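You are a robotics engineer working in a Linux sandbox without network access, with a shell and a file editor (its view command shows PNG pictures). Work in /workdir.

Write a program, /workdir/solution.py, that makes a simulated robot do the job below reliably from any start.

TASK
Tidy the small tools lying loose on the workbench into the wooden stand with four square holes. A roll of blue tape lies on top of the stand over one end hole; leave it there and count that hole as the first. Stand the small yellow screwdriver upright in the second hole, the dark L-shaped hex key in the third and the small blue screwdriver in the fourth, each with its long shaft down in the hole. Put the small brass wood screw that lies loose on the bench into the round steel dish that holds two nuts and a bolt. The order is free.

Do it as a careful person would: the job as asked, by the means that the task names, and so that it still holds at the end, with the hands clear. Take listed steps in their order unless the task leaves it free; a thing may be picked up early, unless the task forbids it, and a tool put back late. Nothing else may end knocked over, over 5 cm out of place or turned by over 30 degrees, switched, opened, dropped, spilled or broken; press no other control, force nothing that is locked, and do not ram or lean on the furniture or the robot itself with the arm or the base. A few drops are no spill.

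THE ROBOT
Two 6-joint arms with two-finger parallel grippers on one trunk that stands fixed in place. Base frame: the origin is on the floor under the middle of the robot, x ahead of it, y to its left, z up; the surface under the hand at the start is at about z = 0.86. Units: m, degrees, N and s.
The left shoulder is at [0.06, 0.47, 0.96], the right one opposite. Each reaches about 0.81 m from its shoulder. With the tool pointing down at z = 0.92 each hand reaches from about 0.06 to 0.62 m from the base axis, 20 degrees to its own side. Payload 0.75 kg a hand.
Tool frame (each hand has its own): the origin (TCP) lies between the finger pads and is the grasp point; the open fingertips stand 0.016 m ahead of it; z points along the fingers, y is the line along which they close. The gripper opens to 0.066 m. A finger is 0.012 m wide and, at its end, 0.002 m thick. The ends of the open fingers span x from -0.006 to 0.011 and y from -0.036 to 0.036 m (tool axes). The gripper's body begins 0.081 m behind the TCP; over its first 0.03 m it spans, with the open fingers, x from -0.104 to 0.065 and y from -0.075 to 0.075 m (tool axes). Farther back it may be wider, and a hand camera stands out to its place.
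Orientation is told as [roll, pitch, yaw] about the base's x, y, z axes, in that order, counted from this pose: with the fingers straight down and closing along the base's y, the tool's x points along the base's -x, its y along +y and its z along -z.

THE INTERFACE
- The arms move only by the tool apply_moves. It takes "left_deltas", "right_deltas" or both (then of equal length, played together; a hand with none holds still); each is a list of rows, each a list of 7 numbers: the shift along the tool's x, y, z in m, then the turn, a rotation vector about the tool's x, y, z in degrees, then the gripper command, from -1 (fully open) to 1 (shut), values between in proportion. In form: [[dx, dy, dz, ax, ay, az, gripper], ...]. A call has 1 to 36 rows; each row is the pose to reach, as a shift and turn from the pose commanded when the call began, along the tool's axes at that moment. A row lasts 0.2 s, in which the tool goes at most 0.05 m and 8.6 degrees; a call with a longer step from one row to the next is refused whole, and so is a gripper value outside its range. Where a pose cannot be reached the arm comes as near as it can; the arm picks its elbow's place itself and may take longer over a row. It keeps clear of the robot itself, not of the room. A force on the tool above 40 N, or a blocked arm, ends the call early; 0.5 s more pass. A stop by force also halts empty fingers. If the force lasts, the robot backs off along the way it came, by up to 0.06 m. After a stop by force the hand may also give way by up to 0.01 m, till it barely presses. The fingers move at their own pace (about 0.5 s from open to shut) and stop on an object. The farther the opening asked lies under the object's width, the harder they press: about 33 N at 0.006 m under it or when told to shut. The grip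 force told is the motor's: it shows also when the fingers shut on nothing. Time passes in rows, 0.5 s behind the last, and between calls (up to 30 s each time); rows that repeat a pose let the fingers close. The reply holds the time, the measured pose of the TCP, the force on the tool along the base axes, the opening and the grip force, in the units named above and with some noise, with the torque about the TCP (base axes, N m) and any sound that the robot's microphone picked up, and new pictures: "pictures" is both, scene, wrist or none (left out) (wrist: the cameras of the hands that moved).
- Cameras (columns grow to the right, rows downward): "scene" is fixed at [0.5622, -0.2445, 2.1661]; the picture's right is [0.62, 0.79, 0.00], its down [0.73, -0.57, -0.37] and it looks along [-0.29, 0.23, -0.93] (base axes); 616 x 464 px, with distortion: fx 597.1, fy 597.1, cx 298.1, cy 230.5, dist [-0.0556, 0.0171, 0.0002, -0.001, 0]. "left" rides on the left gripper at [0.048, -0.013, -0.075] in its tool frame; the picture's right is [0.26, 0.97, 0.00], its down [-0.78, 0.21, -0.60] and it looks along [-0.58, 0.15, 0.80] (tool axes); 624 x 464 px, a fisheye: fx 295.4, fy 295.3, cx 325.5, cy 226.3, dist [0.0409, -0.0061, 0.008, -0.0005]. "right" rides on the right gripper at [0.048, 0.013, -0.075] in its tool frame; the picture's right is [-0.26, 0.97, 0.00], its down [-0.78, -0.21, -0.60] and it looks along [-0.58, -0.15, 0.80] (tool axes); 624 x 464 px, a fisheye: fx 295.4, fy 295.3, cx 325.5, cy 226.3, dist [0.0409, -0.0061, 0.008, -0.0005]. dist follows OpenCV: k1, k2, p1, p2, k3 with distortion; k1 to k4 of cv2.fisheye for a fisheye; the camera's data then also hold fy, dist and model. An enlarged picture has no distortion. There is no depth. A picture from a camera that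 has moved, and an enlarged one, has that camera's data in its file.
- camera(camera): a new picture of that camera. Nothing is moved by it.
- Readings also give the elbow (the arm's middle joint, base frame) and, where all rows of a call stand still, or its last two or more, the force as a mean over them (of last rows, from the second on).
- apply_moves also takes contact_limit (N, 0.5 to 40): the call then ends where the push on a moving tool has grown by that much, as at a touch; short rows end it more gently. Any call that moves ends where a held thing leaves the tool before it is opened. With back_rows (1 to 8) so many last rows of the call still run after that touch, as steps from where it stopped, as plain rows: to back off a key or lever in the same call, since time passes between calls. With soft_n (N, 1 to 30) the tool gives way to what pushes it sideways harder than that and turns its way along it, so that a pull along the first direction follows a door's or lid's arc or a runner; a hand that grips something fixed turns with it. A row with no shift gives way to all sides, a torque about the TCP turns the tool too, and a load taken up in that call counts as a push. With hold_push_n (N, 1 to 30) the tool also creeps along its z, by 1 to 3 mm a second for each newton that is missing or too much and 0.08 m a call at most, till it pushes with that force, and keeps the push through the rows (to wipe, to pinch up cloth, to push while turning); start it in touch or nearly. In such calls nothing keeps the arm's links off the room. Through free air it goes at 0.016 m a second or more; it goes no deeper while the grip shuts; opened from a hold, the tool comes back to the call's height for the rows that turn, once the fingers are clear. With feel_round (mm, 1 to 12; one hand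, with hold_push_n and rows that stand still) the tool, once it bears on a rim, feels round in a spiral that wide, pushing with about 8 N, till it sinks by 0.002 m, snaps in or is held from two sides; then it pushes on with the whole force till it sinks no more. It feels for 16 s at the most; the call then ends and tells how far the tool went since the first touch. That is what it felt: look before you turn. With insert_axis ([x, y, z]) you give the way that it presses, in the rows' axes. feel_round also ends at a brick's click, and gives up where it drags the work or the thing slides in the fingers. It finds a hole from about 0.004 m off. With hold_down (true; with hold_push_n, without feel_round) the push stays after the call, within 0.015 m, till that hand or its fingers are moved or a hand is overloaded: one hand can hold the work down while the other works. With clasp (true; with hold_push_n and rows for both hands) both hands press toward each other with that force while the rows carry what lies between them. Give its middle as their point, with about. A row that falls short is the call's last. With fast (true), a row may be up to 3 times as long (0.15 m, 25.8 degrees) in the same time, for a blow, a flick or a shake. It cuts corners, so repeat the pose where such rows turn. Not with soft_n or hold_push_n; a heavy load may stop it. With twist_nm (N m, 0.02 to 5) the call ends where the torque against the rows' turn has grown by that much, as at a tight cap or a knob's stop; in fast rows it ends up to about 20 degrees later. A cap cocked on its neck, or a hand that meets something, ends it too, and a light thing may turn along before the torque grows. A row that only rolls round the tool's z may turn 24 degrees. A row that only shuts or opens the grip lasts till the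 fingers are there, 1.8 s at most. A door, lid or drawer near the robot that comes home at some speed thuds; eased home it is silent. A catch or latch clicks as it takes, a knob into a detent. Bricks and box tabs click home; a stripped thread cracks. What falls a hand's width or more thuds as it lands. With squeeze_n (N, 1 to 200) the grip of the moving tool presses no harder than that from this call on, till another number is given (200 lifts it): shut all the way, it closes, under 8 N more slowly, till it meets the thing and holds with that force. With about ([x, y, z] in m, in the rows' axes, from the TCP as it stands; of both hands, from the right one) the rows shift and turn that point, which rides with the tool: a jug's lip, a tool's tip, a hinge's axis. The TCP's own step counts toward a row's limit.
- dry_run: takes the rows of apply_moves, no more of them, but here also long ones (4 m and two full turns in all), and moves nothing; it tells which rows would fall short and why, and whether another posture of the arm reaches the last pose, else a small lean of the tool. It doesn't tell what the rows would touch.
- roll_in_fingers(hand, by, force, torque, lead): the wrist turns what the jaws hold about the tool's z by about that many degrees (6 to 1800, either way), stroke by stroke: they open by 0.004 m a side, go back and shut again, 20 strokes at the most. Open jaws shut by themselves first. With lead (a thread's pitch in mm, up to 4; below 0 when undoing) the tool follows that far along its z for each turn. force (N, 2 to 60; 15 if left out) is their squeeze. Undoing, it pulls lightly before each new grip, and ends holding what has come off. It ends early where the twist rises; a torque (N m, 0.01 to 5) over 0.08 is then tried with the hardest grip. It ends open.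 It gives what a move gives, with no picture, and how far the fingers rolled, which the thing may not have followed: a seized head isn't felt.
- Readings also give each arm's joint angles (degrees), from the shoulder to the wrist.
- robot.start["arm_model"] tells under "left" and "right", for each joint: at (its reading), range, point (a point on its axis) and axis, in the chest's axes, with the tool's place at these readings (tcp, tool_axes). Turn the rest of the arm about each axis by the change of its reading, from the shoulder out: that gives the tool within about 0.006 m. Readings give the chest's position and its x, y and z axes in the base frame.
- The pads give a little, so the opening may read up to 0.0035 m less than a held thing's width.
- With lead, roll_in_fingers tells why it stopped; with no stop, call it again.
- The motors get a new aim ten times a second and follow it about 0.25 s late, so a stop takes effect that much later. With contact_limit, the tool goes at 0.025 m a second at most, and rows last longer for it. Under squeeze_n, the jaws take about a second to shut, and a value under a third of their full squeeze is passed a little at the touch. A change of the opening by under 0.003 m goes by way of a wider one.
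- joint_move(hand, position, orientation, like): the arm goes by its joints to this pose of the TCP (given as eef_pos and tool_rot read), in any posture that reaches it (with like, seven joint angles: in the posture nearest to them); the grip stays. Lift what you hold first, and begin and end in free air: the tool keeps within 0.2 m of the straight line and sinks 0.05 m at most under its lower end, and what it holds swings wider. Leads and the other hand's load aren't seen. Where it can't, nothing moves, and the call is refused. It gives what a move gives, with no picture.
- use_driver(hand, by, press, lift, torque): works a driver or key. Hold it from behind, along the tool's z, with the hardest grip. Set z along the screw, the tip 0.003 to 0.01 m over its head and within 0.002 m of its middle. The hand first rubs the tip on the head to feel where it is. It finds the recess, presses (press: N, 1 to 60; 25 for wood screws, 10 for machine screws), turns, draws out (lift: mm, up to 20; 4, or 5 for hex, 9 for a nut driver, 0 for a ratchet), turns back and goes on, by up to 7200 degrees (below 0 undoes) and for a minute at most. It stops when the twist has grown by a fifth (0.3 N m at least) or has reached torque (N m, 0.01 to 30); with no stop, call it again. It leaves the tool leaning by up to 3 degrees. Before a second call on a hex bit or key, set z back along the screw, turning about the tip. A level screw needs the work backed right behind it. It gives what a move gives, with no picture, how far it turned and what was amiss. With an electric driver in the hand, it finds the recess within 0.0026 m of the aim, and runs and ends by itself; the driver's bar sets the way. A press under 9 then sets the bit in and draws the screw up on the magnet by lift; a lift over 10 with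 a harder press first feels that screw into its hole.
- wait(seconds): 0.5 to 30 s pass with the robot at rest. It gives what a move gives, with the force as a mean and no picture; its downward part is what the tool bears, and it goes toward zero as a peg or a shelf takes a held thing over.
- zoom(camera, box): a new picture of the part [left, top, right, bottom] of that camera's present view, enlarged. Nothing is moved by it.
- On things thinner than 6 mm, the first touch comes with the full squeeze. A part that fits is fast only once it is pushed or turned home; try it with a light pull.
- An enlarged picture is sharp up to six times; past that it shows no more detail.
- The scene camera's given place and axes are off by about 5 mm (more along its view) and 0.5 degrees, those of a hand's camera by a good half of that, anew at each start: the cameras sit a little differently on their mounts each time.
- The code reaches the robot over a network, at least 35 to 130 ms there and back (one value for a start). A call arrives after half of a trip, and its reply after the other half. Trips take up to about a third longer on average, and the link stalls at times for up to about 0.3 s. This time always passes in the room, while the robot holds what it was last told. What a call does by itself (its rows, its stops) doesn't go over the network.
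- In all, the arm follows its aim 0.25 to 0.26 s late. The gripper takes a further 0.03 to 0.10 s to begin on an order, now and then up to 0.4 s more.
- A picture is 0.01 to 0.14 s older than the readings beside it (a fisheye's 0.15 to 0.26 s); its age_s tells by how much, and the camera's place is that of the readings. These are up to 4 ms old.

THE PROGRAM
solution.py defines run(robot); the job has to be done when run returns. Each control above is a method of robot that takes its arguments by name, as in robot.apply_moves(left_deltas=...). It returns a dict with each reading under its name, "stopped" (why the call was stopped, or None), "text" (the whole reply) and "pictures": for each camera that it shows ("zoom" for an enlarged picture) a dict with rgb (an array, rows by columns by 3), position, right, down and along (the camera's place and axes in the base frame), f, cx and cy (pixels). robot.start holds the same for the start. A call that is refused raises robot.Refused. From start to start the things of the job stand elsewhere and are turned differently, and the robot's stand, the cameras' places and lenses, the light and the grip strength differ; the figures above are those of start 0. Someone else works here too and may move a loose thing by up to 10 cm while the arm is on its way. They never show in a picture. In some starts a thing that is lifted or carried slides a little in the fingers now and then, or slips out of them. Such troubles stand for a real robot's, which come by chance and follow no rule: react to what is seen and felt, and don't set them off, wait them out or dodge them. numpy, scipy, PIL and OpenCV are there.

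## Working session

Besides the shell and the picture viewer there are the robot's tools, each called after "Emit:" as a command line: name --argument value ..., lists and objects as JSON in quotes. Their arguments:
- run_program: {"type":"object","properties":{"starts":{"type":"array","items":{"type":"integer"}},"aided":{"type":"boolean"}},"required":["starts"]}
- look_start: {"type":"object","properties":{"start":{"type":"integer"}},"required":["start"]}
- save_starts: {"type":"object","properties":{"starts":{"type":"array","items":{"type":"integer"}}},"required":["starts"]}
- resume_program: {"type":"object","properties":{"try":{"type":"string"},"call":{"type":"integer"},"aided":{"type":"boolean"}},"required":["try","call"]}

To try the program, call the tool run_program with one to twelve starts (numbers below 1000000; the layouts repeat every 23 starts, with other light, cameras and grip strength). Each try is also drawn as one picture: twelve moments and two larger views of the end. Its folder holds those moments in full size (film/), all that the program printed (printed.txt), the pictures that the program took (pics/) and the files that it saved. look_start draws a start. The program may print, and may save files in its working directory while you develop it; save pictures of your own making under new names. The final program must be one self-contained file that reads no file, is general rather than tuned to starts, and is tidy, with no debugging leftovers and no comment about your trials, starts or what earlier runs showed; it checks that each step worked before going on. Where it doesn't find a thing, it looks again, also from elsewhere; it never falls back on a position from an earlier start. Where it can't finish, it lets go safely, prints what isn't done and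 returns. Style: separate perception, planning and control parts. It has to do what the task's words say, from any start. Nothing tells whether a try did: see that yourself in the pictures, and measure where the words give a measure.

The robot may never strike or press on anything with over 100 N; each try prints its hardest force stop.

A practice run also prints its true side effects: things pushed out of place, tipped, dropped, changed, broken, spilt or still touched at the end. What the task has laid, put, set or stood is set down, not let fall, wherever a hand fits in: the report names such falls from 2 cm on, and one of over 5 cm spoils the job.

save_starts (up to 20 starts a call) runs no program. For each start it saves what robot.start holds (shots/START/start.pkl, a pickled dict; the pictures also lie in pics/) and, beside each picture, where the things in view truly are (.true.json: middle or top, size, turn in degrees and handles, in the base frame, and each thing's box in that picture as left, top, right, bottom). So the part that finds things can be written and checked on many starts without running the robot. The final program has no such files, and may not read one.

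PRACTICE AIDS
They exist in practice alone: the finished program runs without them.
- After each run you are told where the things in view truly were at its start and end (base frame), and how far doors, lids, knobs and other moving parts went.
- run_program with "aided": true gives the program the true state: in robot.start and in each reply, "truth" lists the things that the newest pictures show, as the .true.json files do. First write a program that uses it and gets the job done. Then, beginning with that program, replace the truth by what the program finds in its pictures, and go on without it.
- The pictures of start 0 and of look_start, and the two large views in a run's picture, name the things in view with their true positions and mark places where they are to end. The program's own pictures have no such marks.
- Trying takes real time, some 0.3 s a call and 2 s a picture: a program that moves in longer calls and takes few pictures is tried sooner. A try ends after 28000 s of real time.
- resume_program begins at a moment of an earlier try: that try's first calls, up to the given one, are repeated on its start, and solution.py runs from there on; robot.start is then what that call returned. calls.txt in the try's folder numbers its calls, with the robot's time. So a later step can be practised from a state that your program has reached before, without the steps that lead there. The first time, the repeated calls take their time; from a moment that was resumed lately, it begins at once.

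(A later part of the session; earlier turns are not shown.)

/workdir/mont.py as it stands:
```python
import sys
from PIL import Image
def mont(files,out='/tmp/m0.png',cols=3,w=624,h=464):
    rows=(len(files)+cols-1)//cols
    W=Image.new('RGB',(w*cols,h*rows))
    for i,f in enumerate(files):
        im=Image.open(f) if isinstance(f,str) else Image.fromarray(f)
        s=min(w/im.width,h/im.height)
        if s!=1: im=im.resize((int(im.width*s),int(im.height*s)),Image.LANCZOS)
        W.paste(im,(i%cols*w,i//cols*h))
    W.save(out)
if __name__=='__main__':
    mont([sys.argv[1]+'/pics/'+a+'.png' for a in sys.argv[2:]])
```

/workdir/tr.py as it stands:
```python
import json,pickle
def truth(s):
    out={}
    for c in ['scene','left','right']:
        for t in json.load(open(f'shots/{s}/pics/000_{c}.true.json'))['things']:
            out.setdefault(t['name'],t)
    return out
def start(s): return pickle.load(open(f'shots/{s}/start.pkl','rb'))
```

```bash
cd /workdir; mkdir -p src dev; cat > src/a_geometry.py <<'E'
"""Stand two screwdrivers and a hex key in the tool stand and put the brass screw in the dish.

Parts: geometry, perception, planning, control and the job itself. Lengths are in metres.
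"""
from dataclasses import dataclass

import cv2
import numpy as np
from scipy import ndimage, optimize
from scipy.spatial.transform import Rotation

# ======================================================================================
# Geometry
# ======================================================================================

BENCH_Z = 0.86
UP = np.array([0.0, 0.0, 1.0])
FINGERS_DOWN = np.diag([-1.0, 1.0, -1.0])
SIDE = {"left": 1.0, "right": -1.0}
OTHER = {"left": "right", "right": "left"}


def unit(v):
    v = np.asarray(v, float)
    return v / np.maximum(np.linalg.norm(v, axis=-1, keepdims=True), 1e-12)


def heading(angle):
    return np.array([np.cos(angle), np.sin(angle), 0.0])


def wrap(angle):
    return (angle + np.pi) % (2 * np.pi) - np.pi


def turn(vector):
    """Rotation matrix of a rotation vector in radians."""
    return cv2.Rodrigues(np.asarray(vector, float).reshape(3, 1))[0]


def turn_of(matrix):
    return Rotation.from_matrix(matrix).as_rotvec()


def pose(rotation, position):
    out = np.eye(4)
    out[:3, :3], out[:3, 3] = rotation, position
    return out


def inverse(frame):
    return pose(frame[:3, :3].T, -frame[:3, :3].T @ frame[:3, 3])


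def shifted(frame, shift):
    return pose(frame[:3, :3], frame[:3, 3] + shift)


def place(frame, points):
    return np.asarray(points, float) @ frame[:3, :3].T + frame[:3, 3]


def blend(a, b, share):
    rotation = a[:3, :3] @ turn(share * turn_of(a[:3, :3].T @ b[:3, :3]))
    return pose(rotation, a[:3, 3] + share * (b[:3, 3] - a[:3, 3]))


def gap(a, b):
    """Distance and angle in degrees between two poses."""
    angle = np.linalg.norm(turn_of(a[:3, :3].T @ b[:3, :3]))
    return np.linalg.norm(a[:3, 3] - b[:3, 3]), np.degrees(angle)


def read_pose(reply, hand):
    rotation = Rotation.from_euler("xyz", reply[hand + "_tool_rot"], degrees=True).as_matrix()
    return pose(rotation @ FINGERS_DOWN, reply[hand + "_eef_pos"])


def read_joints(reply, hand):
    return np.radians(np.delete(reply[hand + "_joint angles"], 2))


def nearest_rotation(matrix):
    u, _, vt = np.linalg.svd(np.asarray(matrix, float))
    return u @ vt


class View:
    """A picture with its lens and the pose of its camera."""

    def __init__(self, picture, frame=None):
        self.rgb = np.ascontiguousarray(picture["rgb"], np.uint8)
        self.focal = np.array([picture["f"], picture.get("fy", picture["f"])], float)
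        self.middle = np.array([picture["cx"], picture["cy"]], float)
        self.model = picture.get("model")
        self.dist = np.asarray(picture.get("dist", np.zeros(5)), float)
        axes = np.column_stack([picture["right"], picture["down"], picture["along"]])
        self.given = pose(nearest_rotation(axes), picture["position"])
        self.frame = self.given if frame is None else frame

    def pixels(self, local):
        """Pixels of points given in the camera's own frame."""
        x, y, z = local[..., 0], local[..., 1], local[..., 2]
        k = self.dist
        if self.model == "fisheye":
            radius = np.maximum(np.hypot(x, y), 1e-9)
            angle = np.arctan2(radius, z)
            a2 = angle * angle
            scale = angle * (1 + a2 * (k[0] + a2 * (k[1] + a2 * (k[2] + a2 * k[3])))) / radius
            u, v = x * scale, y * scale
        else:
            z = np.maximum(z, 1e-4)
            x, y = x / z, y / z
            r2 = x * x + y * y
            scale = 1 + r2 * (k[0] + r2 * (k[1] + r2 * k[4]))
            u = x * scale + 2 * k[2] * x * y + k[3] * (r2 + 2 * x * x)
            v = y * scale + k[2] * (r2 + 2 * y * y) + 2 * k[3] * x * y
        return np.stack([u, v], -1) * self.focal + self.middle

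    def project(self, points):
        return self.pixels(place(inverse(self.frame), points))

    def local_rays(self, pixels):
        points = ((np.asarray(pixels, float) - self.middle) / self.focal).reshape(-1, 1, 2)
        if self.model == "fisheye":
            flat = cv2.fisheye.undistortPoints(points, np.eye(3), self.dist)
        else:
            flat = cv2.undistortPoints(points, np.eye(3), self.dist)
        return unit(np.column_stack([flat.reshape(-1, 2), np.ones(len(flat))]))

    def rays(self, pixels):
        return self.local_rays(pixels) @ self.frame[:3, :3].T

    def on_level(self, pixels, height):
        rays, eye = self.rays(pixels), self.frame[:3, 3]
        return eye + rays * ((height - eye[2]) / rays[:, 2])[:, None]

    def shows(self, pixels, margin=1):
        rows, columns = self.rgb.shape[:2]
        u, v = pixels[..., 0], pixels[..., 1]
        inside = (u >= margin) & (u <= columns - 1 - margin) & (v >= margin) & (v <= rows - 1 - margin)
        if self.model == "fisheye":
            inside &= np.linalg.norm((pixels - self.middle) / self.focal, axis=-1) < 1.12
        return inside


class Chain:
    """Kinematics of one arm, from the robot's own model."""

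    def __init__(self, start, hand):
        model = start["arm_model"][hand]
        chest = pose(np.array(start["chest axes"], float).T, start["chest position"])
        self.at = np.radians(np.delete(model["at"], 2))
        self.limits = np.radians(np.delete(model["range"], 2, axis=0))
        self.points = place(chest, np.delete(model["point"], 2, axis=0))
        self.axes = unit(np.delete(model["axis"], 2, axis=0) @ chest[:3, :3].T)
        self.tool = chest @ pose(nearest_rotation(np.array(model["tool_axes"]).T), model["tcp"])

    def forward(self, joints):
        """The tool's pose, and a point on each joint's axis with that axis."""
        rotation, shift = np.eye(3), np.zeros(3)
        points, axes = np.empty((6, 3)), np.empty((6, 3))
        for i, change in enumerate(joints - self.at):
            points[i], axes[i] = rotation @ self.points[i] + shift, rotation @ self.axes[i]
            rotation = rotation @ turn(self.axes[i] * change)
            shift = points[i] - rotation @ self.points[i]
        return pose(rotation, shift) @ self.tool, points, axes

    def solve(self, goal, joints, steps=30):
        """Joint angles near the given ones that reach the goal, or None."""
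        joints = np.array(joints, float)
        for _ in range(steps):
            tool, points, axes = self.forward(joints)
            miss = np.concatenate([goal[:3, 3] - tool[:3, 3],
                                   0.2 * cv2.Rodrigues(goal[:3, :3] @ tool[:3, :3].T)[0].ravel()])
            if np.linalg.norm(miss) < 1e-4:
                return joints
            slope = np.vstack([np.cross(axes, tool[:3, 3] - points).T, 0.2 * axes.T])
            step = np.linalg.solve(slope.T @ slope + 1e-6 * np.eye(6), slope.T @ miss)
            joints += step * min(1.0, 0.4 / np.abs(step).max())
        return None
E
cat > dev/ba.py <<'E'
import sys,pickle; sys.path.insert(0,'/workdir/src')
from a_geometry import *
from scipy.sparse import lil_matrix
np.set_printoptions(precision=2,suppress=True,linewidth=200)
run=sys.argv[1]
LOG=pickle.load(open(run+'/log.pkl','rb'))
views=[];meta=[]
for o in LOG:
    for c,p in o.get('pictures',{}).items():
        if c=='scene':continue
        views.append(View(p));meta.append((c,o))
res=0.001
X,Y=np.meshgrid(np.arange(.2,.95,res),np.arange(-.6,.65,res),indexing='ij')
G=np.stack([X,Y,X*0+.88],-1)
sift=cv2.SIFT_create(1500,contrastThreshold=.015)
F=[]
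for v,(c,o) in zip(views,meta):
    px=v.project(G).astype(np.float32);ok=v.shows(px,3)
    im=cv2.remap(v.rgb,px[...,0],px[...,1],cv2.INTER_CUBIC);g=cv2.cvtColor(im,cv2.COLOR_RGB2GRAY)
    dark=cv2.morphologyEx((im.max(-1)<75).astype(np.uint8),cv2.MORPH_OPEN,np.ones((15,15)))
    m=cv2.erode((ok&(dark==0)).astype(np.uint8),np.ones((13,13)))
    k,d=sift.detectAndCompute(g,m)
    P=np.array([[.2+q.pt[1]*res,-.6+q.pt[0]*res,.88] for q in k])
    F.append((P,v.project(P),d,np.array([q.angle for q in k])))
bf=cv2.BFMatcher()
pairs=[]
for i in range(len(F)):
  for j in range(i):
    if meta[i][0]=='zoom' and meta[j][0]=='zoom':continue
    mm=[(a.queryIdx,a.trainIdx) for a,b in bf.knnMatch(F[i][2],F[j][2],k=2) if a.distance<.7*b.distance]
    mm=[(a,b) for a,b in mm if np.linalg.norm(F[i][0][a]-F[j][0][b])<.09 and abs((F[i][3][a]-F[j][3][b]+180)%360-180)<20]
    if len(mm)>8: pairs+=[(i,a,j,b) for a,b in mm[:60]]
pairs=np.array(pairs);print(len(pairs))
LR=[v.local_rays(f[1]) for v,f in zip(views,F)]
ra=np.array([LR[i][a] for i,a,j,b in pairs]);rb=np.array([LR[j][b] for i,a,j,b in pairs])
pickle.dump((pairs,ra,rb,[v.given for v in views],[(c,{k:x for k,x in o.items() if k!='pictures'}) for c,o in meta],[f[:2] for f in F]),open(run+'/pairs.pkl','wb'))
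print([(meta[i][0][0],int(((pairs[:,0]==i)|(pairs[:,2]==i)).sum())) for i in range(len(F))])
E
time python3 dev/ba.py runs/004_start3 & python3 dev/ba.py runs/004_start6; wait
```

```text
27952
[('r', 1343), ('l', 1354), ('z', 830), ('z', 778), ('z', 406), ('r', 1374), ('r', 1388), ('r', 1384), ('r', 1443), ('r', 1430), ('r', 1350), ('r', 972), ('r', 1445), ('r', 765), ('r', 1340), ('r', 777), ('r', 1291), ('r', 857), ('r', 1285), ('r', 741), ('r', 1551), ('r', 1327), ('r', 766), ('r', 1020), ('r', 765), ('r', 1217), ('r', 1205), ('r', 913), ('r', 821), ('r', 982), ('r', 1444), ('r', 604), ('r', 928), ('l', 1331), ('l', 1439), ('l', 1416), ('l', 1344), ('l', 1307), ('l', 1331), ('l', 524), ('l', 683), ('l', 768), ('l', 1014), ('l', 556), ('l', 1030), ('l', 439), ('l', 1202), ('l', 1189), ('l', 1026), ('l', 202), ('l', 380), ('l', 658), ('l', 120), ('l', 76), ('l', 149), ('l', 224), ('l', 374), ('l', 116), ('l', 510), ('l', 277), ('l', 123)]
28238
[('r', 1525), ('l', 1019), ('z', 1140), ('z', 763), ('z', 554), ('r', 1362), ('r', 1380), ('r', 1412), ('r', 1450), ('r', 1423), ('r', 1462), ('r', 1110), ('r', 1819), ('r', 822), ('r', 1471), ('r', 953), ('r', 1442), ('r', 1023), ('r', 1735), ('r', 816), ('r', 1548), ('r', 1513), ('r', 1003), ('r', 1220), ('r', 883), ('r', 1329), ('r', 1450), ('r', 987), ('r', 1002), ('r', 1089), ('r', 1544), ('r', 755), ('r', 1142), ('l', 877), ('l', 942), ('l', 1083), ('l', 915), ('l', 1074), ('l', 1002), ('l', 366), ('l', 709), ('l', 701), ('l', 929), ('l', 654), ('l', 696), ('l', 466), ('l', 836), ('l', 901), ('l', 1077), ('l', 190), ('l', 416), ('l', 420), ('l', 70), ('l', 93), ('l', 176), ('l', 189), ('l', 372), ('l', 150), ('l', 651), ('l', 205), ('l', 170)]
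real	0m35.571s
user	0m34.329s
sys	0m0.877s
```

```bash
cd /workdir; cat > dev/ba2.py <<'E'
import sys,pickle; sys.path.insert(0,'/workdir/src')
from a_geometry import *
np.set_printoptions(precision=2,suppress=True,linewidth=200)
run=sys.argv[1]
pairs,ra,rb,given,meta,F=pickle.load(open(run+'/pairs.pkl','rb'))
start=meta[0][1];ch={h:Chain(start,h) for h in SIDE};N=len(given)
def small(x): return pose(turn(x[:3]),x[3:])
def frame(i,g,d):
    c,o=meta[i]
    if c=='zoom': return given[i]@small(g[24:30])
    k=0 if c=='right' else 12
    q=read_joints(o,c)
    return ch[c].forward(q+g[k:k+6]+d)[0]@inverse(ch[c].forward(q)[0])@given[i]@small(g[k+6:k+12])
I,J=pairs[:,0],pairs[:,2]
def resid(Fr,sel=slice(None)):
    a=np.einsum('nij,nj->ni',Fr[I[sel],:3,:3],ra[sel]);b=np.einsum('nij,nj->ni',Fr[J[sel],:3,:3],rb[sel])
    t=Fr[J[sel],:3,3]-Fr[I[sel],:3,3]
    n=unit(np.cross(t,a+b))
    return ((a-b)*n).sum(1)*295
G=np.array(given);keep=np.linalg.norm(G[I,:3,3]-G[J,:3,3],axis=1)>.04
I,J,ra,rb=I[keep],J[keep],ra[keep],rb[keep]
r1=np.radians
sg=np.r_[([r1(3)]*6+[r1(.3)]*3+[.003]*3)*2,[r1(.5)]*3,[.005]*3]
g=np.zeros(30);D=np.zeros((N,6))
for sd,scales in [(1e-5,[20,10,5,3,2,2]),(r1(.5),[3,2,1,1,.7,.7])]:
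  for s in scales:
    Fr=np.array([frame(i,g,D[i]) for i in range(N)]);r=resid(Fr);w=1/np.sqrt(1+(r/s)**2)
    A=np.zeros((len(r),30+6*N),np.float32)
    for k in range(30):
        h=g.copy();h[k]+=1e-5;A[:,k]=(resid(np.array([frame(i,h,D[i]) for i in range(N)]))-r)/1e-5
    for i in range(N):
        sel=np.where((I==i)|(J==i))[0]
        for k in range(6):
            F2=Fr.copy();F2[i]=frame(i,g,D[i]+np.eye(6)[k]*1e-5);A[sel,30+6*i+k]=(resid(F2,sel)-r[sel])/1e-5
    A=A*w[:,None];pr=1/np.r_[sg,[sd]*(6*N)]**2;x=np.r_[g,D.ravel()]
    H=A.T@A+np.diag(pr)
    x-=np.linalg.solve(H,A.T@(r*w)+pr*x);g=x[:30];D=x[30:].reshape(N,6)
  print('med',np.median(abs(r)))
  for k in (0,12): print('off',np.degrees(g[k:k+6]),'mount',np.degrees(g[k+6:k+9]),g[k+9:k+12]*1000)
  print('scene',np.degrees(g[24:27]),g[27:]*1000)
for i in range(N):
    c,o=meta[i]
    if c!='zoom' and (len(sys.argv)>2 or i<20):
        q=read_joints(o,c);k=0 if c=='right' else 12
        T=ch[c].forward(q+g[k:k+6]+D[i])[0];T0=ch[c].forward(q)[0]
        print(c[0],np.degrees(q).round(0),np.degrees(D[i]),'tcp',((T-T0)[:3,3]*1000).round(0),np.degrees(turn_of(T[:3,:3]@T0[:3,:3].T)).round(1),'fk',((T0-read_pose(o,c))[:3,3]*1000).round(1))
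pickle.dump((g,D,Fr),open(run+'/ba.pkl','wb'))
E
python3 dev/ba2.py runs/004_start3 all | head -50; python3 dev/ba2.py runs/004_start6
```

```text
med 0.5503009233319471
off [-0.67  0.42 -0.12  0.45  0.47  1.55] mount [-0.27 -0.11  0.46] [0.27 2.31 2.4 ]
off [ 0.09 -1.56  1.86  1.96 -3.85  2.3 ] mount [ 0.25 -0.06  0.1 ] [4.26 2.57 7.56]
scene [ 0.42 -0.26  0.45] [ 5.9   8.05 -6.41]
med 0.18615059376492538
off [-0.87  0.03 -0.67  0.43  0.81  1.6 ] mount [-0.25  0.13  0.12] [ 0.44 -1.12  7.32]
off [-0.06 -0.7   0.16  1.81 -2.85  2.2 ] mount [-0.03 -0.   -0.06] [3.02 2.28 3.83]
scene [0.15 0.35 0.33] [-8.08  2.71 -2.8 ]
r [ 62.  26.  48.   0. 107.  61.] [ 0.01  0.04 -0.15 -0.18  0.14 -0.08] tcp [ 5. -4.  4.] [-0.1  0.3 -2.3] fk [-0.1  0.  -0. ]
l [ 50.   6.  70.  -0. 104.  50.] [-0.07  0.2  -0.08  0.02  0.1  -0.11] tcp [  1. -10.   3.] [-3.6 -0.6  1.8] fk [ 0.1 -0.5  0. ]
r [ 54.  24.  50.   0. 107.  54.] [ 0.01  0.14 -0.36 -0.14  0.18 -0.08] tcp [ 4. -4.  4.] [ 0.   0.3 -2.3] fk [-0.  -0.3  0.2]
r [ 54.  22.  52.   0. 106.  54.] [ 0.06  0.13 -0.29 -0.16  0.16  0.01] tcp [ 4. -4.  4.] [ 0.   0.3 -2.3] fk [ 0.  -0.6  0. ]
r [ 54.  24.  50.   0. 107.  53.] [ 0.02  0.13 -0.31 -0.14  0.17 -0.07] tcp [ 4. -4.  4.] [ 0.   0.3 -2.3] fk [ 0.2 -0.7  0.3]
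r [ 54.  22.  51.   0. 106.  54.] [ 0.05  0.08 -0.17 -0.18  0.1   0.02] tcp [ 4. -4.  3.] [ 0.   0.3 -2.4] fk [ 0.1 -0.7  0.7]
r [ 54.  22.  50.   0. 107.  54.] [ 0.06  0.2  -0.37 -0.11  0.19 -0.04] tcp [ 4. -4.  3.] [ 0.   0.4 -2.3] fk [ 0.3 -0.5 -0.5]
r [ 54.  24.  51.   0. 107.  54.] [ 0.1   0.28 -0.49 -0.38  0.29 -0.05] tcp [ 4. -4.  3.] [-0.2  0.2 -2.3] fk [-0.4  0.4  0. ]
r [ 15. -11. 108.  18.  76.   6.] [-0.06  0.18 -0.1   0.15  0.03  0.02] tcp [ 2. -3.  3.] [ 0.6  0.9 -2.3] fk [-0.1 -0.4  0.2]
r [ 45.  38.  28.  -6. 124.  24.] [-0.54 -1.45  2.22  0.57 -1.59  0.08] tcp [ 4. -8.  4.] [ 1.  -0.2 -2.6] fk [ 0.  -0.5  0.3]
r [ 39. -23. 124.  -5.  63.  45.] [-0.04 -0.15  0.19  0.08 -0.19 -0.15] tcp [ 2. -3.  3.] [ 0.8  0.5 -2.4] fk [ 0.1 -0.1 -0. ]
r [ 63.  12.  66.  -7.  91. -15.] [ 0.09 -0.02 -0.03 -0.14  0.11 -0.04] tcp [ 4. -4.  3.] [ 0.3  0.6 -2.3] fk [ 0.1 -0.  -0.2]
r [ 20.  -5. 101.  16.  64. -59.] [ 0.06 -0.1   0.01  0.08  0.18  0.19] tcp [ 1. -4.  4.] [ 0.8  1.  -2.2] fk [-0.4 -0.  -0.1]
r [ 50.  43.  15.  12. 119. -14.] [-0.16  0.01 -0.16 -0.12  0.08 -0.05] tcp [ 5. -7.  3.] [-0.1  0.4 -2.2] fk [-0.  -0.2  0.5]
r [ 61. -10. 109. -18.  78.   4.] [ 0.13  0.16 -0.16 -0.18  0.07 -0.04] tcp [ 3. -2.  3.] [ 0.4  0.1 -2.5] fk [ 0.1 -0.4  0.5]
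r [47. 15. 61.  4. 94.  0.] [ 0.06  0.02 -0.08 -0.09  0.08  0.02] tcp [ 3. -5.  3.] [ 0.2  0.6 -2.3] fk [-0.1  0.1  0.2]
r [  5. -29. 128.  29.  76. -57.] [-0.07  0.4  -0.1   0.09 -0.21  0.1 ] tcp [ 3. -2.  3.] [ 0.6  1.  -2.2] fk [ 0.2 -0.3  0.4]
r [51. 21. 54. 26. 95. 48.] [-0.29 -0.08  0.23  0.08  0.1  -0.11] tcp [ 6. -6.  3.] [-0.4  1.1 -2. ] fk [-0.3 -0.4 -0.3]
r [53. 26. 48. 21. 89. 75.] [-0.2  -0.24  0.47  0.04  0.04 -0.13] tcp [ 5. -7.  3.] [-0.3  1.2 -2. ] fk [ 0.2 -0.3  0.2]
r [ 25. -31. 126.  26.  58.   5.] [-0.3  -0.06  0.32  0.23 -0.07 -0.28] tcp [ 2. -3.  2.] [ 0.8  1.2 -2. ] fk [ 0.  -0.6  0.5]
r [ 45.  10.  76. -18.  82. -23.] [ 0.27 -0.05 -0.01  0.16  0.01  0.22] tcp [ 1. -3.  3.] [ 1.   0.4 -2.5] fk [-0.3 -0.2  0.3]
r [ 6.  6. 91. 12. 95. 32.] [ 0.17  0.25 -0.47  0.21  0.03  0.13] tcp [ 3. -2.  4.] [ 0.3  0.4 -2.3] fk [-0.1 -0.1  0. ]
r [ 45.  41.  15.  -1. 122.  62.] [ 0.12 -0.01 -0.13 -0.15  0.08 -0.06] tcp [ 2. -6.  3.] [ 0.2  0.3 -2.1] fk [ 0.4 -0.2 -0.2]
r [ 49.  19.  69. -11.  91.  55.] [ 0.2  -0.13  0.03 -0.12 -0.    0.08] tcp [ 2. -4.  4.] [ 0.4  0.1 -2.5] fk [-0.1 -0.3  0.8]
r [ 15. -24. 130.  26.  75.   8.] [-0.25  0.41 -0.22  0.01  0.01 -0.14] tcp [ 4. -2.  4.] [ 0.3  1.  -2.2] fk [ 0.  -0.1  0.1]
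r [10. -2. 96. 13. 87. 42.] [ 0.08  0.06  0.04  0.19 -0.13  0.12] tcp [ 1. -3.  3.] [ 0.5  0.6 -2.4] fk [-0.1 -0.2 -0.3]
r [40.  8. 88. -8. 63.  1.] [ 0.19 -0.3   0.24  0.04  0.04  0.12] tcp [ 1. -4.  4.] [ 0.9  0.6 -2.4] fk [-0.4  0.1 -0.3]
r [41. 21. 63. 12. 94. 38.] [-0.03  0.08 -0.21 -0.04  0.19  0.06] tcp [ 4. -5.  4.] [-0.   0.7 -2.3] fk [ 0.1 -0.4 -0.2]
r [ -2. -16. 118.  10.  78.   6.] [ 0.3   0.21 -0.16  0.27 -0.08  0.28] tcp [ 2. -0.  4.] [ 0.8  0.4 -2.4] fk [-0.1 -0.3  0.2]
r [ 59.  -4. 101.  -6.  69.  43.] [-0.04 -0.19  0.21 -0.07  0.02 -0.1 ] tcp [ 3. -4.  3.] [ 0.3  0.6 -2.5] fk [ 0.1 -0.8  0.1]
l [ 54.  22.  51.   0. 107.  54.] [-0.05 -0.    0.28 -0.03 -0.04 -0.05] tcp [ 0. -9.  4.] [-3.6 -0.4  1.8] fk [-0.1 -0.5  0.3]
l [ 54.  24.  50.  -0. 107.  54.] [-0.04  0.09 -0.06 -0.02  0.17 -0.02] tcp [ 0. -9.  5.] [-3.6 -0.4  1.8] fk [-0.  -0.2  0.4]
l [ 54.  24.  51.   0. 107.  54.] [-0.03  0.05  0.12 -0.03  0.07 -0.02] tcp [ 0. -9.  4.] [-3.5 -0.4  1.8] fk [-0.4 -0.   0.2]
l [ 54.  22.  51.  -0. 106.  54.] [-0.05 -0.02  0.66  0.   -0.22 -0.09] tcp [ 0. -9.  2.] [-3.4 -0.3  1.8] fk [-0.1 -0.5  0.4]
l [54. 15. 65. -2. 91. 55.] [ 0.01  0.09 -0.03 -0.07  0.19 -0.01] tcp [-0. -9.  6.] [-3.8 -0.1  1.9] fk [ 0.2 -0.2  0.8]
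l [55. 13. 66. -2. 91. 56.] [-0.02  0.05  0.21 -0.05 -0.04 -0.07] tcp [-0. -9.  5.] [-3.8 -0.1  1.8] fk [ 0.1 -0.1  0.6]
l [ 27.  19.  54.   7. 109.  72.] [ 0.04  0.05  0.24  0.02 -0.04  0.01] tcp [ 4. -9.  4.] [-2.9 -1.7  2.1] fk [-0.3 -0.6  0.5]
l [ 44.  13.  80.   5.  68. -22.] [-0.11 -0.02  0.23 -0.05 -0.17 -0.17] tcp [ 3. -8.  8.] [-3.9 -0.6  2.4] fk [-0.3 -0.3  0.4]
l [ 42.  -4.  99. -11.  74. -18.] [ 0.04  0.24 -0.3  -0.04  0.13 -0.04] tcp [  3. -11.   5.] [-4.1 -1.2  1.8] fk [ 0.  -0.2  0.5]
l [ 52.  47.  15. -21. 115.  57.] [ 0.09 -0.75 -0.89  0.69 -0.72  0.53] tcp [  2. -12.  16.] [-6.1 -2.5  0.3] fk [ 0.3  0.1 -0.3]
l [ 58.  20.  67.  -1. 100. 103.] [ 0.06  0.36  0.71 -0.04  0.32  0.11] tcp [-2. -8. -3.] [-2.5  0.2  2.2] fk [0.3 0.  0.3]
l [35. -1. 90.  2. 76. 75.] [ 0.03  0.09  0.06  0.03  0.04 -0.06] tcp [ 3. -9.  6.] [-3.8 -1.1  2.2] fk [ 0.  0. -0.]
med 0.4531947956029819
off [ 0.43 -0.12  0.41 -0.78 -1.44  2.63] mount [ 0.05 -0.45  0.23] [1.82 3.74 6.72]
off [ 0.26 -0.37  0.62 -0.64 -1.84 -0.13] mount [-0.35 -0.34  0.33] [ 0.75  2.75 -0.96]
scene [-0.56 -0.38  0.09] [ 6.31  8.11 11.89]
med 0.15676080943470647
off [ 0.18  0.21 -0.42 -0.86 -1.08  2.76] mount [ 0.01 -0.11 -0.07] [ 1.54 -0.24  9.45]
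off [ 0.16  0.11  0.17 -0.88 -1.74 -0.59] mount [-0.35 -0.03 -0.02] [ 0.46  2.53 -2.  ]
scene [-0.71  0.03 -0.02] [ 0.04  7.58 12.38]
r [ 62.  29.  42.   0. 109.  62.] [ 0.05  0.17 -0.34 -0.12  0.22  0.02] tcp [4. 4. 1.] [ 0.7 -1.4 -2.9] fk [-0.3  0.3 -0.4]
l [ 50.   4.  74.   0. 103.  50.] [ 0.06  0.05 -0.03 -0.04 -0.    0.07] tcp [ 5. -4. -2.] [-0.5 -1.6 -0.6] fk [-0.2  0.2 -0.1]
r [ 54.  24.  50.   0. 107.  54.] [ 0.05  0.12 -0.25 -0.11  0.17  0.03] tcp [4. 3. 1.] [ 0.5 -1.5 -2.8] fk [-0.2  0.4  0. ]
r [ 54.  22.  52.   0. 106.  54.] [ 0.07  0.12 -0.22 -0.13  0.16  0.05] tcp [4. 3. 1.] [ 0.5 -1.5 -2.8] fk [0.5 0.4 0.7]
r [ 54.  24.  50.   0. 107.  53.] [ 0.05  0.25 -0.53 -0.12  0.32 -0.05] tcp [4. 4. 1.] [ 0.4 -1.5 -2.8] fk [ 0.  -0.  -0.1]
r [ 54.  22.  52.   0. 106.  54.] [ 0.08  0.09 -0.2  -0.11  0.17  0.05] tcp [4. 3. 1.] [ 0.5 -1.4 -2.8] fk [ 0.4  0.1 -0.2]
r [ 54.  22.  51.   0. 107.  54.] [ 0.04  0.14 -0.23 -0.07  0.17  0.01] tcp [4. 3. 0.] [ 0.5 -1.4 -2.8] fk [-0.3 -0.1  0.2]
r [ 54.  24.  50.   0. 107.  54.] [ 0.05  0.18 -0.34 -0.16  0.2   0.02] tcp [4. 4. 1.] [ 0.4 -1.6 -2.8] fk [-0.1  0.2 -0.3]
r [ 15. -11. 108.  18.  76.   6.] [-0.08  0.22 -0.16  0.05  0.09 -0.09] tcp [ 6. -1.  0.] [-0.3 -0.4 -2.6] fk [-0.1 -0.  -0.5]
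r [ 45.  39.  27.  -6. 125.  24.] [-0.52 -1.87  2.7   0.51 -1.76  0.21] tcp [ 5. -1.  3.] [ 1.1 -2.4 -3.1] fk [-0.4  0.3  0.2]
r [ 38. -23. 124.  -5.  62.  44.] [ 0.08  0.05  0.09  0.03 -0.01 -0.16] tcp [5. 3. 2.] [ 0.9 -1.1 -2. ] fk [0.1 0.1 0.2]
r [ 63.  12.  66.  -7.  91. -15.] [ 0.17 -0.07  0.07 -0.08 -0.02  0.2 ] tcp [3. 4. 2.] [ 1.4 -1.1 -2.6] fk [0.2 0.3 0. ]
r [ 20.  -5. 102.  16.  64. -59.] [ 0.14 -0.   -0.07 -0.07  0.13  0.39] tcp [5. 1. 2.] [ 0.3 -0.4 -2.7] fk [-0.2  0.3 -0.6]
r [ 50.  43.  15.  12. 119. -14.] [-0.07 -0.28 -0.56 -0.34 -0.21 -0.45] tcp [5. 3. 5.] [ 1.  -1.8 -3. ] fk [-0.1  0.8 -0.5]
r [ 61. -10. 109. -18.  78.   4.] [ 0.3   0.2  -0.18 -0.14  0.06  0.34] tcp [4. 6. 2.] [ 1.5 -1.6 -2. ] fk [-0.2  0.1  0.1]
r [47. 15. 61.  4. 94.  0.] [ 0.08 -0.   -0.03 -0.07  0.07  0.11] tcp [4. 3. 1.] [ 0.6 -1.  -2.9] fk [ 0.4  0.1 -0.2]
r [  4. -29. 128.  29.  76. -58.] [-0.18  0.34 -0.03  0.21 -0.03 -0.31] tcp [ 6. -2. -1.] [-0.5  0.2 -2.6] fk [0.2 0.5 0.4]
```

```bash
cd /workdir; cat > dev/ba3.py <<'E'
import sys,pickle; sys.path.insert(0,'/workdir/src')
from a_geometry import *
np.set_printoptions(precision=2,suppress=True,linewidth=200)
run=sys.argv[1]
pairs,ra,rb,given,meta,F=pickle.load(open(run+'/pairs.pkl','rb'))
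start=meta[0][1];ch={h:Chain(start,h) for h in SIDE};N=len(given)
def small(x): return pose(turn(x[:3]),x[3:])
def tau(c,q):
    T,P,A=ch[c].forward(q)
    ms=[(1,.8,(P[1]+2*P[2])/3),(2,.75,(P[2]+P[4])/2),(3,.2,P[4]),(5,.85,place(T,[-.017,0,-.105]))]
    return np.array([sum(m*9.8*np.cross(p-P[j],-UP)@A[j] for k,m,p in ms if k>=j) for j in range(6)])
Q=[None if c=='zoom' else read_joints(o,c) for c,o in meta]
Qs=[None if c=='zoom' else ch[c].solve(read_pose(o,c),read_joints(o,c)) for c,o in meta]
TAU=[None if c=='zoom' else tau(c,Q[i]) for i,(c,o) in enumerate(meta)]
def frame(i,g):
    c,o=meta[i]
    if c=='zoom': return given[i]@small(g[48:54])
    k=0 if c=='right' else 24
    q=Q[i]
    return ch[c].forward(q+g[k:k+6]+g[k+12:k+18]*TAU[i]+g[k+18:k+24]*np.tanh(TAU[i]/.05))[0]@inverse(ch[c].forward(q)[0])@given[i]@small(g[k+6:k+12])
I,J=pairs[:,0],pairs[:,2]
def resid(g):
    Fr=np.array([frame(i,g) for i in range(N)])
    a=np.einsum('nij,nj->ni',Fr[I,:3,:3],ra);b=np.einsum('nij,nj->ni',Fr[J,:3,:3],rb)
    t=Fr[J,:3,3]-Fr[I,:3,3]
    return ((a-b)*unit(np.cross(t,a+b))).sum(1)*295
bad=np.array([q is not None and q[2]<np.radians(35) for q in Q])
G=np.array(given);keep=(np.linalg.norm(G[I,:3,3]-G[J,:3,3],axis=1)>.04)&~bad[I]&~bad[J]
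I,J,ra,rb=I[keep],J[keep],ra[keep],rb[keep]
r1=np.radians
g=np.zeros(54)
for a,b in [(1e-6,1e-6),(r1(1),1e-6),(r1(1),r1(.5))]:
  sg=np.r_[([r1(3)]*6+[r1(.3)]*3+[.003,.003,.006]+[a]*6+[1e-6]*3+[b]*3)*2,[r1(.5)]*3,[.005,.005,.012]]
  for s in ([20,10,5] if a<1e-5 else [])+[2,1,.7,.5,.5]:
    r=resid(g);w=1/np.sqrt(1+(r/s)**2)
    A=np.array([(resid(g+np.eye(54)[k]*1e-5)-r)/1e-5 for k in range(54)]).T*w[:,None]
    g-=np.linalg.solve(A.T@A+np.diag(sg**-2),A.T@(r*w)+g/sg**2)
  print('med',np.median(abs(r)))
  for k in (0,24): print(' off',np.degrees(g[k:k+6]),'mount',np.degrees(g[k+6:k+9]),g[k+9:k+12]*1000,'flex',np.degrees(g[k+13:k+18]),np.degrees(g[k+21:k+24]))
  print(' scene',np.degrees(g[48:51]),g[51:]*1000)
print(np.array([np.median(abs(r[(I==i)|(J==i)])) for i in range(N) if not bad[i]]))
E
python3 dev/ba3.py runs/004_start3 > /tmp/a & python3 dev/ba3.py runs/004_start6; wait; cat /tmp/a
cat > dev/lag.py <<'E'
import sys,pickle; sys.path.insert(0,'/workdir/src')
from a_geometry import *
np.set_printoptions(precision=2,suppress=True,linewidth=200)
Rof=lambda r:Rotation.from_euler('xyz',r,degrees=True).as_matrix()@FINGERS_DOWN
for run in ['runs/004_start3','runs/004_start6']:
  meta=pickle.load(open(run+'/pairs.pkl','rb'))[4]
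  rng=np.random.default_rng(1)
  for h,sg,i0 in [('right',-1,11),('left',1,39)]:
    ch=Chain(meta[0][1],h);E=[];S=[];TT=[]
    for i in range(22):
        p=[rng.uniform(.26,.45),sg*rng.uniform(-.1,.35),rng.uniform(1.03,1.14)]
        R=Rof([rng.uniform(-20,20),rng.uniform(-20,25),rng.uniform(-70,70)-sg*15])
        o=meta[i0+i][1];q=read_joints(o,h);q0=read_joints(meta[i0+i-1][1],h);qc=ch.solve(pose(R,p),q)
        if qc is None or q[2]<.6:continue
        T,P,A=ch.forward(q);t=np.cross(A,T[:3,3]-P)@o[h+'_mean force']+A@o[h+'_wrist_torque']
        if i<9 and h=='right':print(np.degrees(q-q0).round(0),np.degrees(qc-q),t)
        E.append(np.degrees(qc-q));S.append(np.sign(q-q0))
    E=np.array(E);S=np.array(S)
    print(h,'+',np.array([np.median(E[S[:,j]>0,j]) for j in range(6)]),'-',np.array([np.median(E[S[:,j]<0,j]) for j in range(6)]))
E
python3 dev/lag.py
```

```text
med 0.267934047688421
 off [ 0.32  0.34 -0.34 -0.88 -0.97  3.11] mount [-0.05 -0.04 -0.16] [0.89 3.2  5.86] flex [ 0.  0. -0.  0. -0.] [-0.  0. -0.]
 off [ 0.19  0.07 -0.   -0.69 -1.57 -0.58] mount [-0.39 -0.12 -0.01] [ 0.72  3.07 -2.08] flex [ 0. -0. -0. -0.  0.] [-0. -0.  0.]
 scene [-0.74 -0.26  0.12] [4.48 6.03 9.61]
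med 0.2620736293407724
 off [ 0.35  0.32 -0.66 -0.88 -1.    3.08] mount [-0.05 -0.07 -0.15] [0.96 3.32 5.68] flex [-0.    0.08 -0.11 -0.1  -0.7 ] [-0.  0. -0.]
 off [ 0.17  0.04  0.27 -0.69 -1.54 -0.59] mount [-0.41 -0.11 -0.03] [ 0.72  3.3  -2.76] flex [ 0.   -0.06 -0.09 -0.09  0.21] [-0. -0.  0.]
 scene [-0.74 -0.26  0.08] [4.56 5.71 9.09]
med 0.261416199001546
 off [ 0.35  0.36 -0.68 -0.87 -1.    3.07] mount [-0.05 -0.07 -0.15] [0.95 3.31 5.7 ] flex [-0.    0.07 -0.04 -0.1   0.43] [-0.01  0.01 -0.07]
 off [ 0.16  0.05  0.26 -0.69 -1.52 -0.6 ] mount [-0.41 -0.1  -0.03] [ 0.69  3.3  -2.8 ] flex [ 0.   -0.06 -0.02 -0.06 -0.46] [-0.01 -0.01  0.07]
 scene [-0.74 -0.26  0.07] [4.57 5.68 9.01]
[0.24 0.2  0.11 0.12 0.12 0.23 0.22 0.39 0.22 0.28 0.36 0.37 0.4  0.24 0.43 0.22 0.3  0.24 0.31 0.29 0.28 0.27 0.2  0.25 0.29 0.18 0.25 0.27 0.25 0.32 0.25 0.31 0.25 0.27 0.23 0.29 0.22 0.29 0.25
 0.26 0.28 0.29 0.24 0.29 0.34 0.28 0.25 0.27 0.35 0.25 0.31 0.29 0.21 0.36 0.3  0.51]
med 0.32370561728299335
 off [-0.91  0.02  0.1   0.46  0.35  1.78] mount [-0.23  0.04  0.26] [0.04 2.18 2.85] flex [ 0.  0. -0.  0. -0.] [-0.  0. -0.]
 off [ 0.05  0.02 -0.26  1.8  -2.84  2.03] mount [-0.    0.05 -0.08] [4.01 3.25 2.23] flex [ 0. -0.  0. -0.  0.] [ 0. -0.  0.]
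 scene [0.23 0.22 0.7 ] [ -5.98   5.21 -11.03]
med 0.31928166016286885
 off [-0.87 -0.05  0.04  0.46  0.33  1.75] mount [-0.23  0.02  0.27] [0.04 2.44 2.35] flex [ 0.    0.02 -0.14 -0.07 -0.56] [-0.  0.  0.]
 off [ 0.03 -0.15 -0.34  1.81 -2.74  2.03] mount [-0.02  0.06 -0.07] [4.   3.58 1.42] flex [ 0.01  0.03 -0.03 -0.24  0.28] [ 0. -0. -0.]
 scene [0.23 0.24 0.64] [ -6.36   4.69 -12.11]
med 0.3087548869253243
 off [-0.87 -0.03 -0.12  0.45  0.26  1.75] mount [-0.23  0.04  0.25] [-0.02  2.4   2.54] flex [ 0.    0.04 -0.03 -0.17 -1.09] [-0.02  0.13  0.05]
 off [ 0.02 -0.1  -0.34  1.8  -2.69  2.01] mount [-0.02  0.06 -0.09] [4.06 3.7  1.28] flex [ 0.01  0.02 -0.01 -0.14  0.6 ] [ 0.01 -0.03 -0.02]
 scene [0.23 0.25 0.61] [ -6.37   4.57 -12.48]
[0.28 0.33 0.1  0.13 0.14 0.29 0.25 0.26 0.25 0.38 0.57 0.25 0.28 0.27 0.29 0.35 0.28 0.36 0.27 0.28 0.42 0.47 0.28 0.27 0.25 0.31 0.24 0.27 0.21 0.3  0.3  0.47 0.3  1.26 0.33 0.27 0.29 0.26 0.33
 4.1  0.28 0.35 0.34 0.42 0.36 0.38 0.32 0.27 0.74 0.31 0.45 0.24 0.18 0.32 0.31 0.42]
[-39. -35.  57.  18. -31. -47.] [ 0.66 -0.89  0.03 -0.8  -0.36  0.91] [-0.62  0.17 -4.28  0.33 -2.53  0.01]
[ -6. -62.  95.   1. -62.  21.] [  6.83  13.65 -22.07  -6.21  16.88   0.64] [ 0.56  0.01 -3.71  0.11 -2.01 -0.02]
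[-43. -17.  36.  23. -27. -44.] [ 10.74  13.75 -26.5  -11.82  17.34   9.94] [-0.2  -0.44 -4.09  0.33 -2.24 -0.03]
[ 11. -53.  94. -29. -41.  18.] [  5.56  22.06 -36.21   0.01  26.49  -6.64] [ 0.38  0.19 -4.05 -0.4  -2.37  0.03]
[-42. -44.  67.  25. -17. -57.] [ 26.69  14.59 -29.62 -13.73  14.56  30.68] [-0.92  0.15 -3.33  0.47 -2.65  0.02]
right + [  5.56    nan -32.19 -11.82  27.07   0.64] - [18.82 15.84   nan -7.22 17.47 27.49]
left + [  1.54  14.72 -13.91  -2.9   17.85   8.01] - [  9.43   5.15 -27.98   2.86  32.07  25.12]
[-39. -36.  58.  18. -32. -48.] [ 0.98 -0.81 -0.18 -1.02 -0.21  1.14] [-0.56 -0.45 -4.75  0.45 -2.53 -0.03]
[ -7. -62.  96.   1. -63.  20.] [  7.27  13.58 -22.04  -6.51  17.49   1.18] [ 0.37 -0.39 -4.19  0.12 -2.13  0.01]
[-43. -17.  35.  23. -27. -44.] [ 10.58  13.78 -26.75 -11.92  17.74   9.78] [-0.45 -0.88 -4.73  0.33 -2.5  -0.01]
[ 11. -53.  94. -30. -41.  18.] [  5.83  22.26 -36.    -0.1   26.66  -6.35] [ 0.4  -0.19 -4.37 -0.47 -2.36 -0.02]
[-42. -44.  67.  26. -17. -58.] [ 27.21  14.43 -29.4  -14.04  14.4   31.41] [-0.91 -0.36 -4.14  0.75 -2.71 -0.01]
right + [  5.83  44.46 -32.06 -11.92  36.89   9.73] - [ 20.25  16.19 -84.65 -10.99  17.62  27.63]
left + [  1.32  14.65 -14.55  -2.57  18.19   7.25] - [  9.25   5.4  -28.01   2.88  32.79  24.2 ]
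numpy/_core/fromnumeric.py:3860: RuntimeWarning: Mean of empty slice.
  return _methods._mean(a, axis=axis, dtype=dtype,
numpy/_core/_methods.py:144: RuntimeWarning: invalid value encountered in scalar divide
  ret = ret.dtype.type(ret / rcount)
```

```bash
cd /workdir; python3 - <<'E'
import pickle,numpy as np
meta=pickle.load(open('runs/004_start3/pairs.pkl','rb'))[4]
rng=np.random.default_rng(1)
for i in range(4):
    p=[rng.uniform(.26,.45),-rng.uniform(-.1,.35),rng.uniform(1.03,1.14)];r=[rng.uniform(-20,20),rng.uniform(-20,25),rng.uniform(-70,70)+15]
    o=meta[11+i][1];print(np.round(p,3),np.round(r,1),o['right_eef_pos'],o['right_tool_rot'],o['time_s'])
base=set(meta[5][1])
for i,(c,o) in enumerate(meta):
    ex=[l for l in o['text'].split('\n') if not l.startswith(('left_','right_','time_s','chest','left joints allow','right joints allow'))]
    if ex and c!='zoom': print(i,ex)
E
sed -n 18,23p runs/004_start3/calls.txt | cut -c1-300
```

```text
[ 0.357 -0.328  1.046] [17.9 -6.   4.3] [0.3585, -0.3281, 1.0415] [18.5, -4.9, 4.4] 31.0
[ 0.417 -0.084  1.09 ] [-18.9  13.9  20.3] [0.4014, -0.1473, 1.0839] [-9.3, 7.4, 17.5] 33.0
[ 0.323 -0.255  1.063] [ -1.9 -14.    1.4] [0.2946, -0.3001, 1.0162] [8.7, -15.5, -5.7] 35.4
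[ 0.299 -0.018  1.113] [-8.8  1.8 82.3] [0.2873, -0.0781, 1.111] [-9.9, -9.1, 77.8] 38.5
12 ['right hand out of reach, approached as far as the arm can: row 7 (row 7: joint 5 at its end (1 is at the shoulder); short by 0.008 m and 1.0 degrees)']
16 ['right hand out of reach, approached as far as the arm can: row 9 (row 9: the arm is stretched; short by 0.012 m and 1.0 degrees)']
25 ['right hand out of reach, approached as far as the arm can: row 11 (row 11: joint 5 at its end (1 is at the shoulder); short by 0.024 m and 1.0 degrees)']
42 ['left hand out of reach, approached as far as the arm can: row 11 (row 11: the arm is stretched; short by 0.016 m and 7.0 degrees)']
48 ['left hand out of reach, approached as far as the arm can: row 5 (row 5: the arm is stretched; short by 0.014 m and 7.0 degrees)']
18 31.0 s apply_moves
19 33.0 s apply_moves
20 35.4 s apply_moves
21 38.5 s apply_moves
22 41.3 s apply_moves
23 43.8 s apply_moves
```

```bash
cd /workdir; df -h . | tail -1; cat > dev/tips.py <<'E'
import sys,pickle; sys.path.insert(0,'/workdir/src');sys.path.insert(0,'/workdir')
from a_geometry import *
from tr import *
from mont import mont
np.set_printoptions(precision=2,suppress=True,linewidth=200)
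ims=[]
for h in SIDE:
  C=[]
  for s in range(40):
    d=start(s);v=View(d['pictures'][h]);M=inverse(read_pose(d,h))@v.given;v.frame=M
    row=[]
    for sg in (-1,1):
        c=np.array([.005,sg*.033,.016]);p=v.project(c)
        dirn=unit(v.project(c+[.001,-sg*.001,0])-p)
        k=6;R=24
        sub=cv2.resize(cv2.getRectSubPix(v.rgb,(2*R,2*R),tuple(p)),None,fx=k,fy=k,interpolation=cv2.INTER_CUBIC)
        g=sub.mean(-1);hi=np.percentile(g,80);lo=np.percentile(g,5)
        lab,n=ndimage.label(g<(hi+lo)/2);big=lab==np.argmax(np.bincount(lab.ravel())[1:])+1
        yy,xx=np.nonzero(big);i=np.argmax(xx*dirn[0]+yy*dirn[1]);q=p+(np.array([xx[i],yy[i]])+.5)/k-R
        clean=hi>170 and ((g>100)&(g<hi*.8)).mean()<.06 and 5<xx[i]<2*R*k-5 and 5<yy[i]<2*R*k-5
        row.append(q if clean else [np.nan]*2)
        if s in(1,3,4):cv2.circle(sub,(int(xx[i]),int(yy[i])),3,(255,0,0),-1);ims.append(sub)
    C.append(row)
  C=np.array(C);print(h,np.isfinite(C[...,0]).sum(0),np.nanmedian(C,0).ravel(),np.nanmean(C,0).ravel(),np.nanstd(C,0).ravel())
  r=v.rays(np.nanmean(C,0));print(M[:3,3]*1000,(M[:3,3]+r*((.016-M[2,3])/r[:,2])[:,None]).ravel()*1000)
mont(ims,cols=6,w=200,h=200)
E
python3 dev/tips.py
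```

```text
/dev/vda        252G  1.7G   80G   3% /
left [6 1] [236.6  146.25 421.09 183.07] [236.05 144.54 421.09 183.07] [5.75 5.79 0.   0.  ]
[ 48.2  -12.48 -74.32] [  8.11 -32.35  16.    10.64  32.68  16.  ]
right [25 16] [232.   187.84 416.76 141.84] [230.3  187.85 416.03 141.71] [6.86 4.52 5.19 5.24]
[ 49.07  12.07 -74.03] [  9.53 -33.6   16.    10.15  32.41  16.  ]
```

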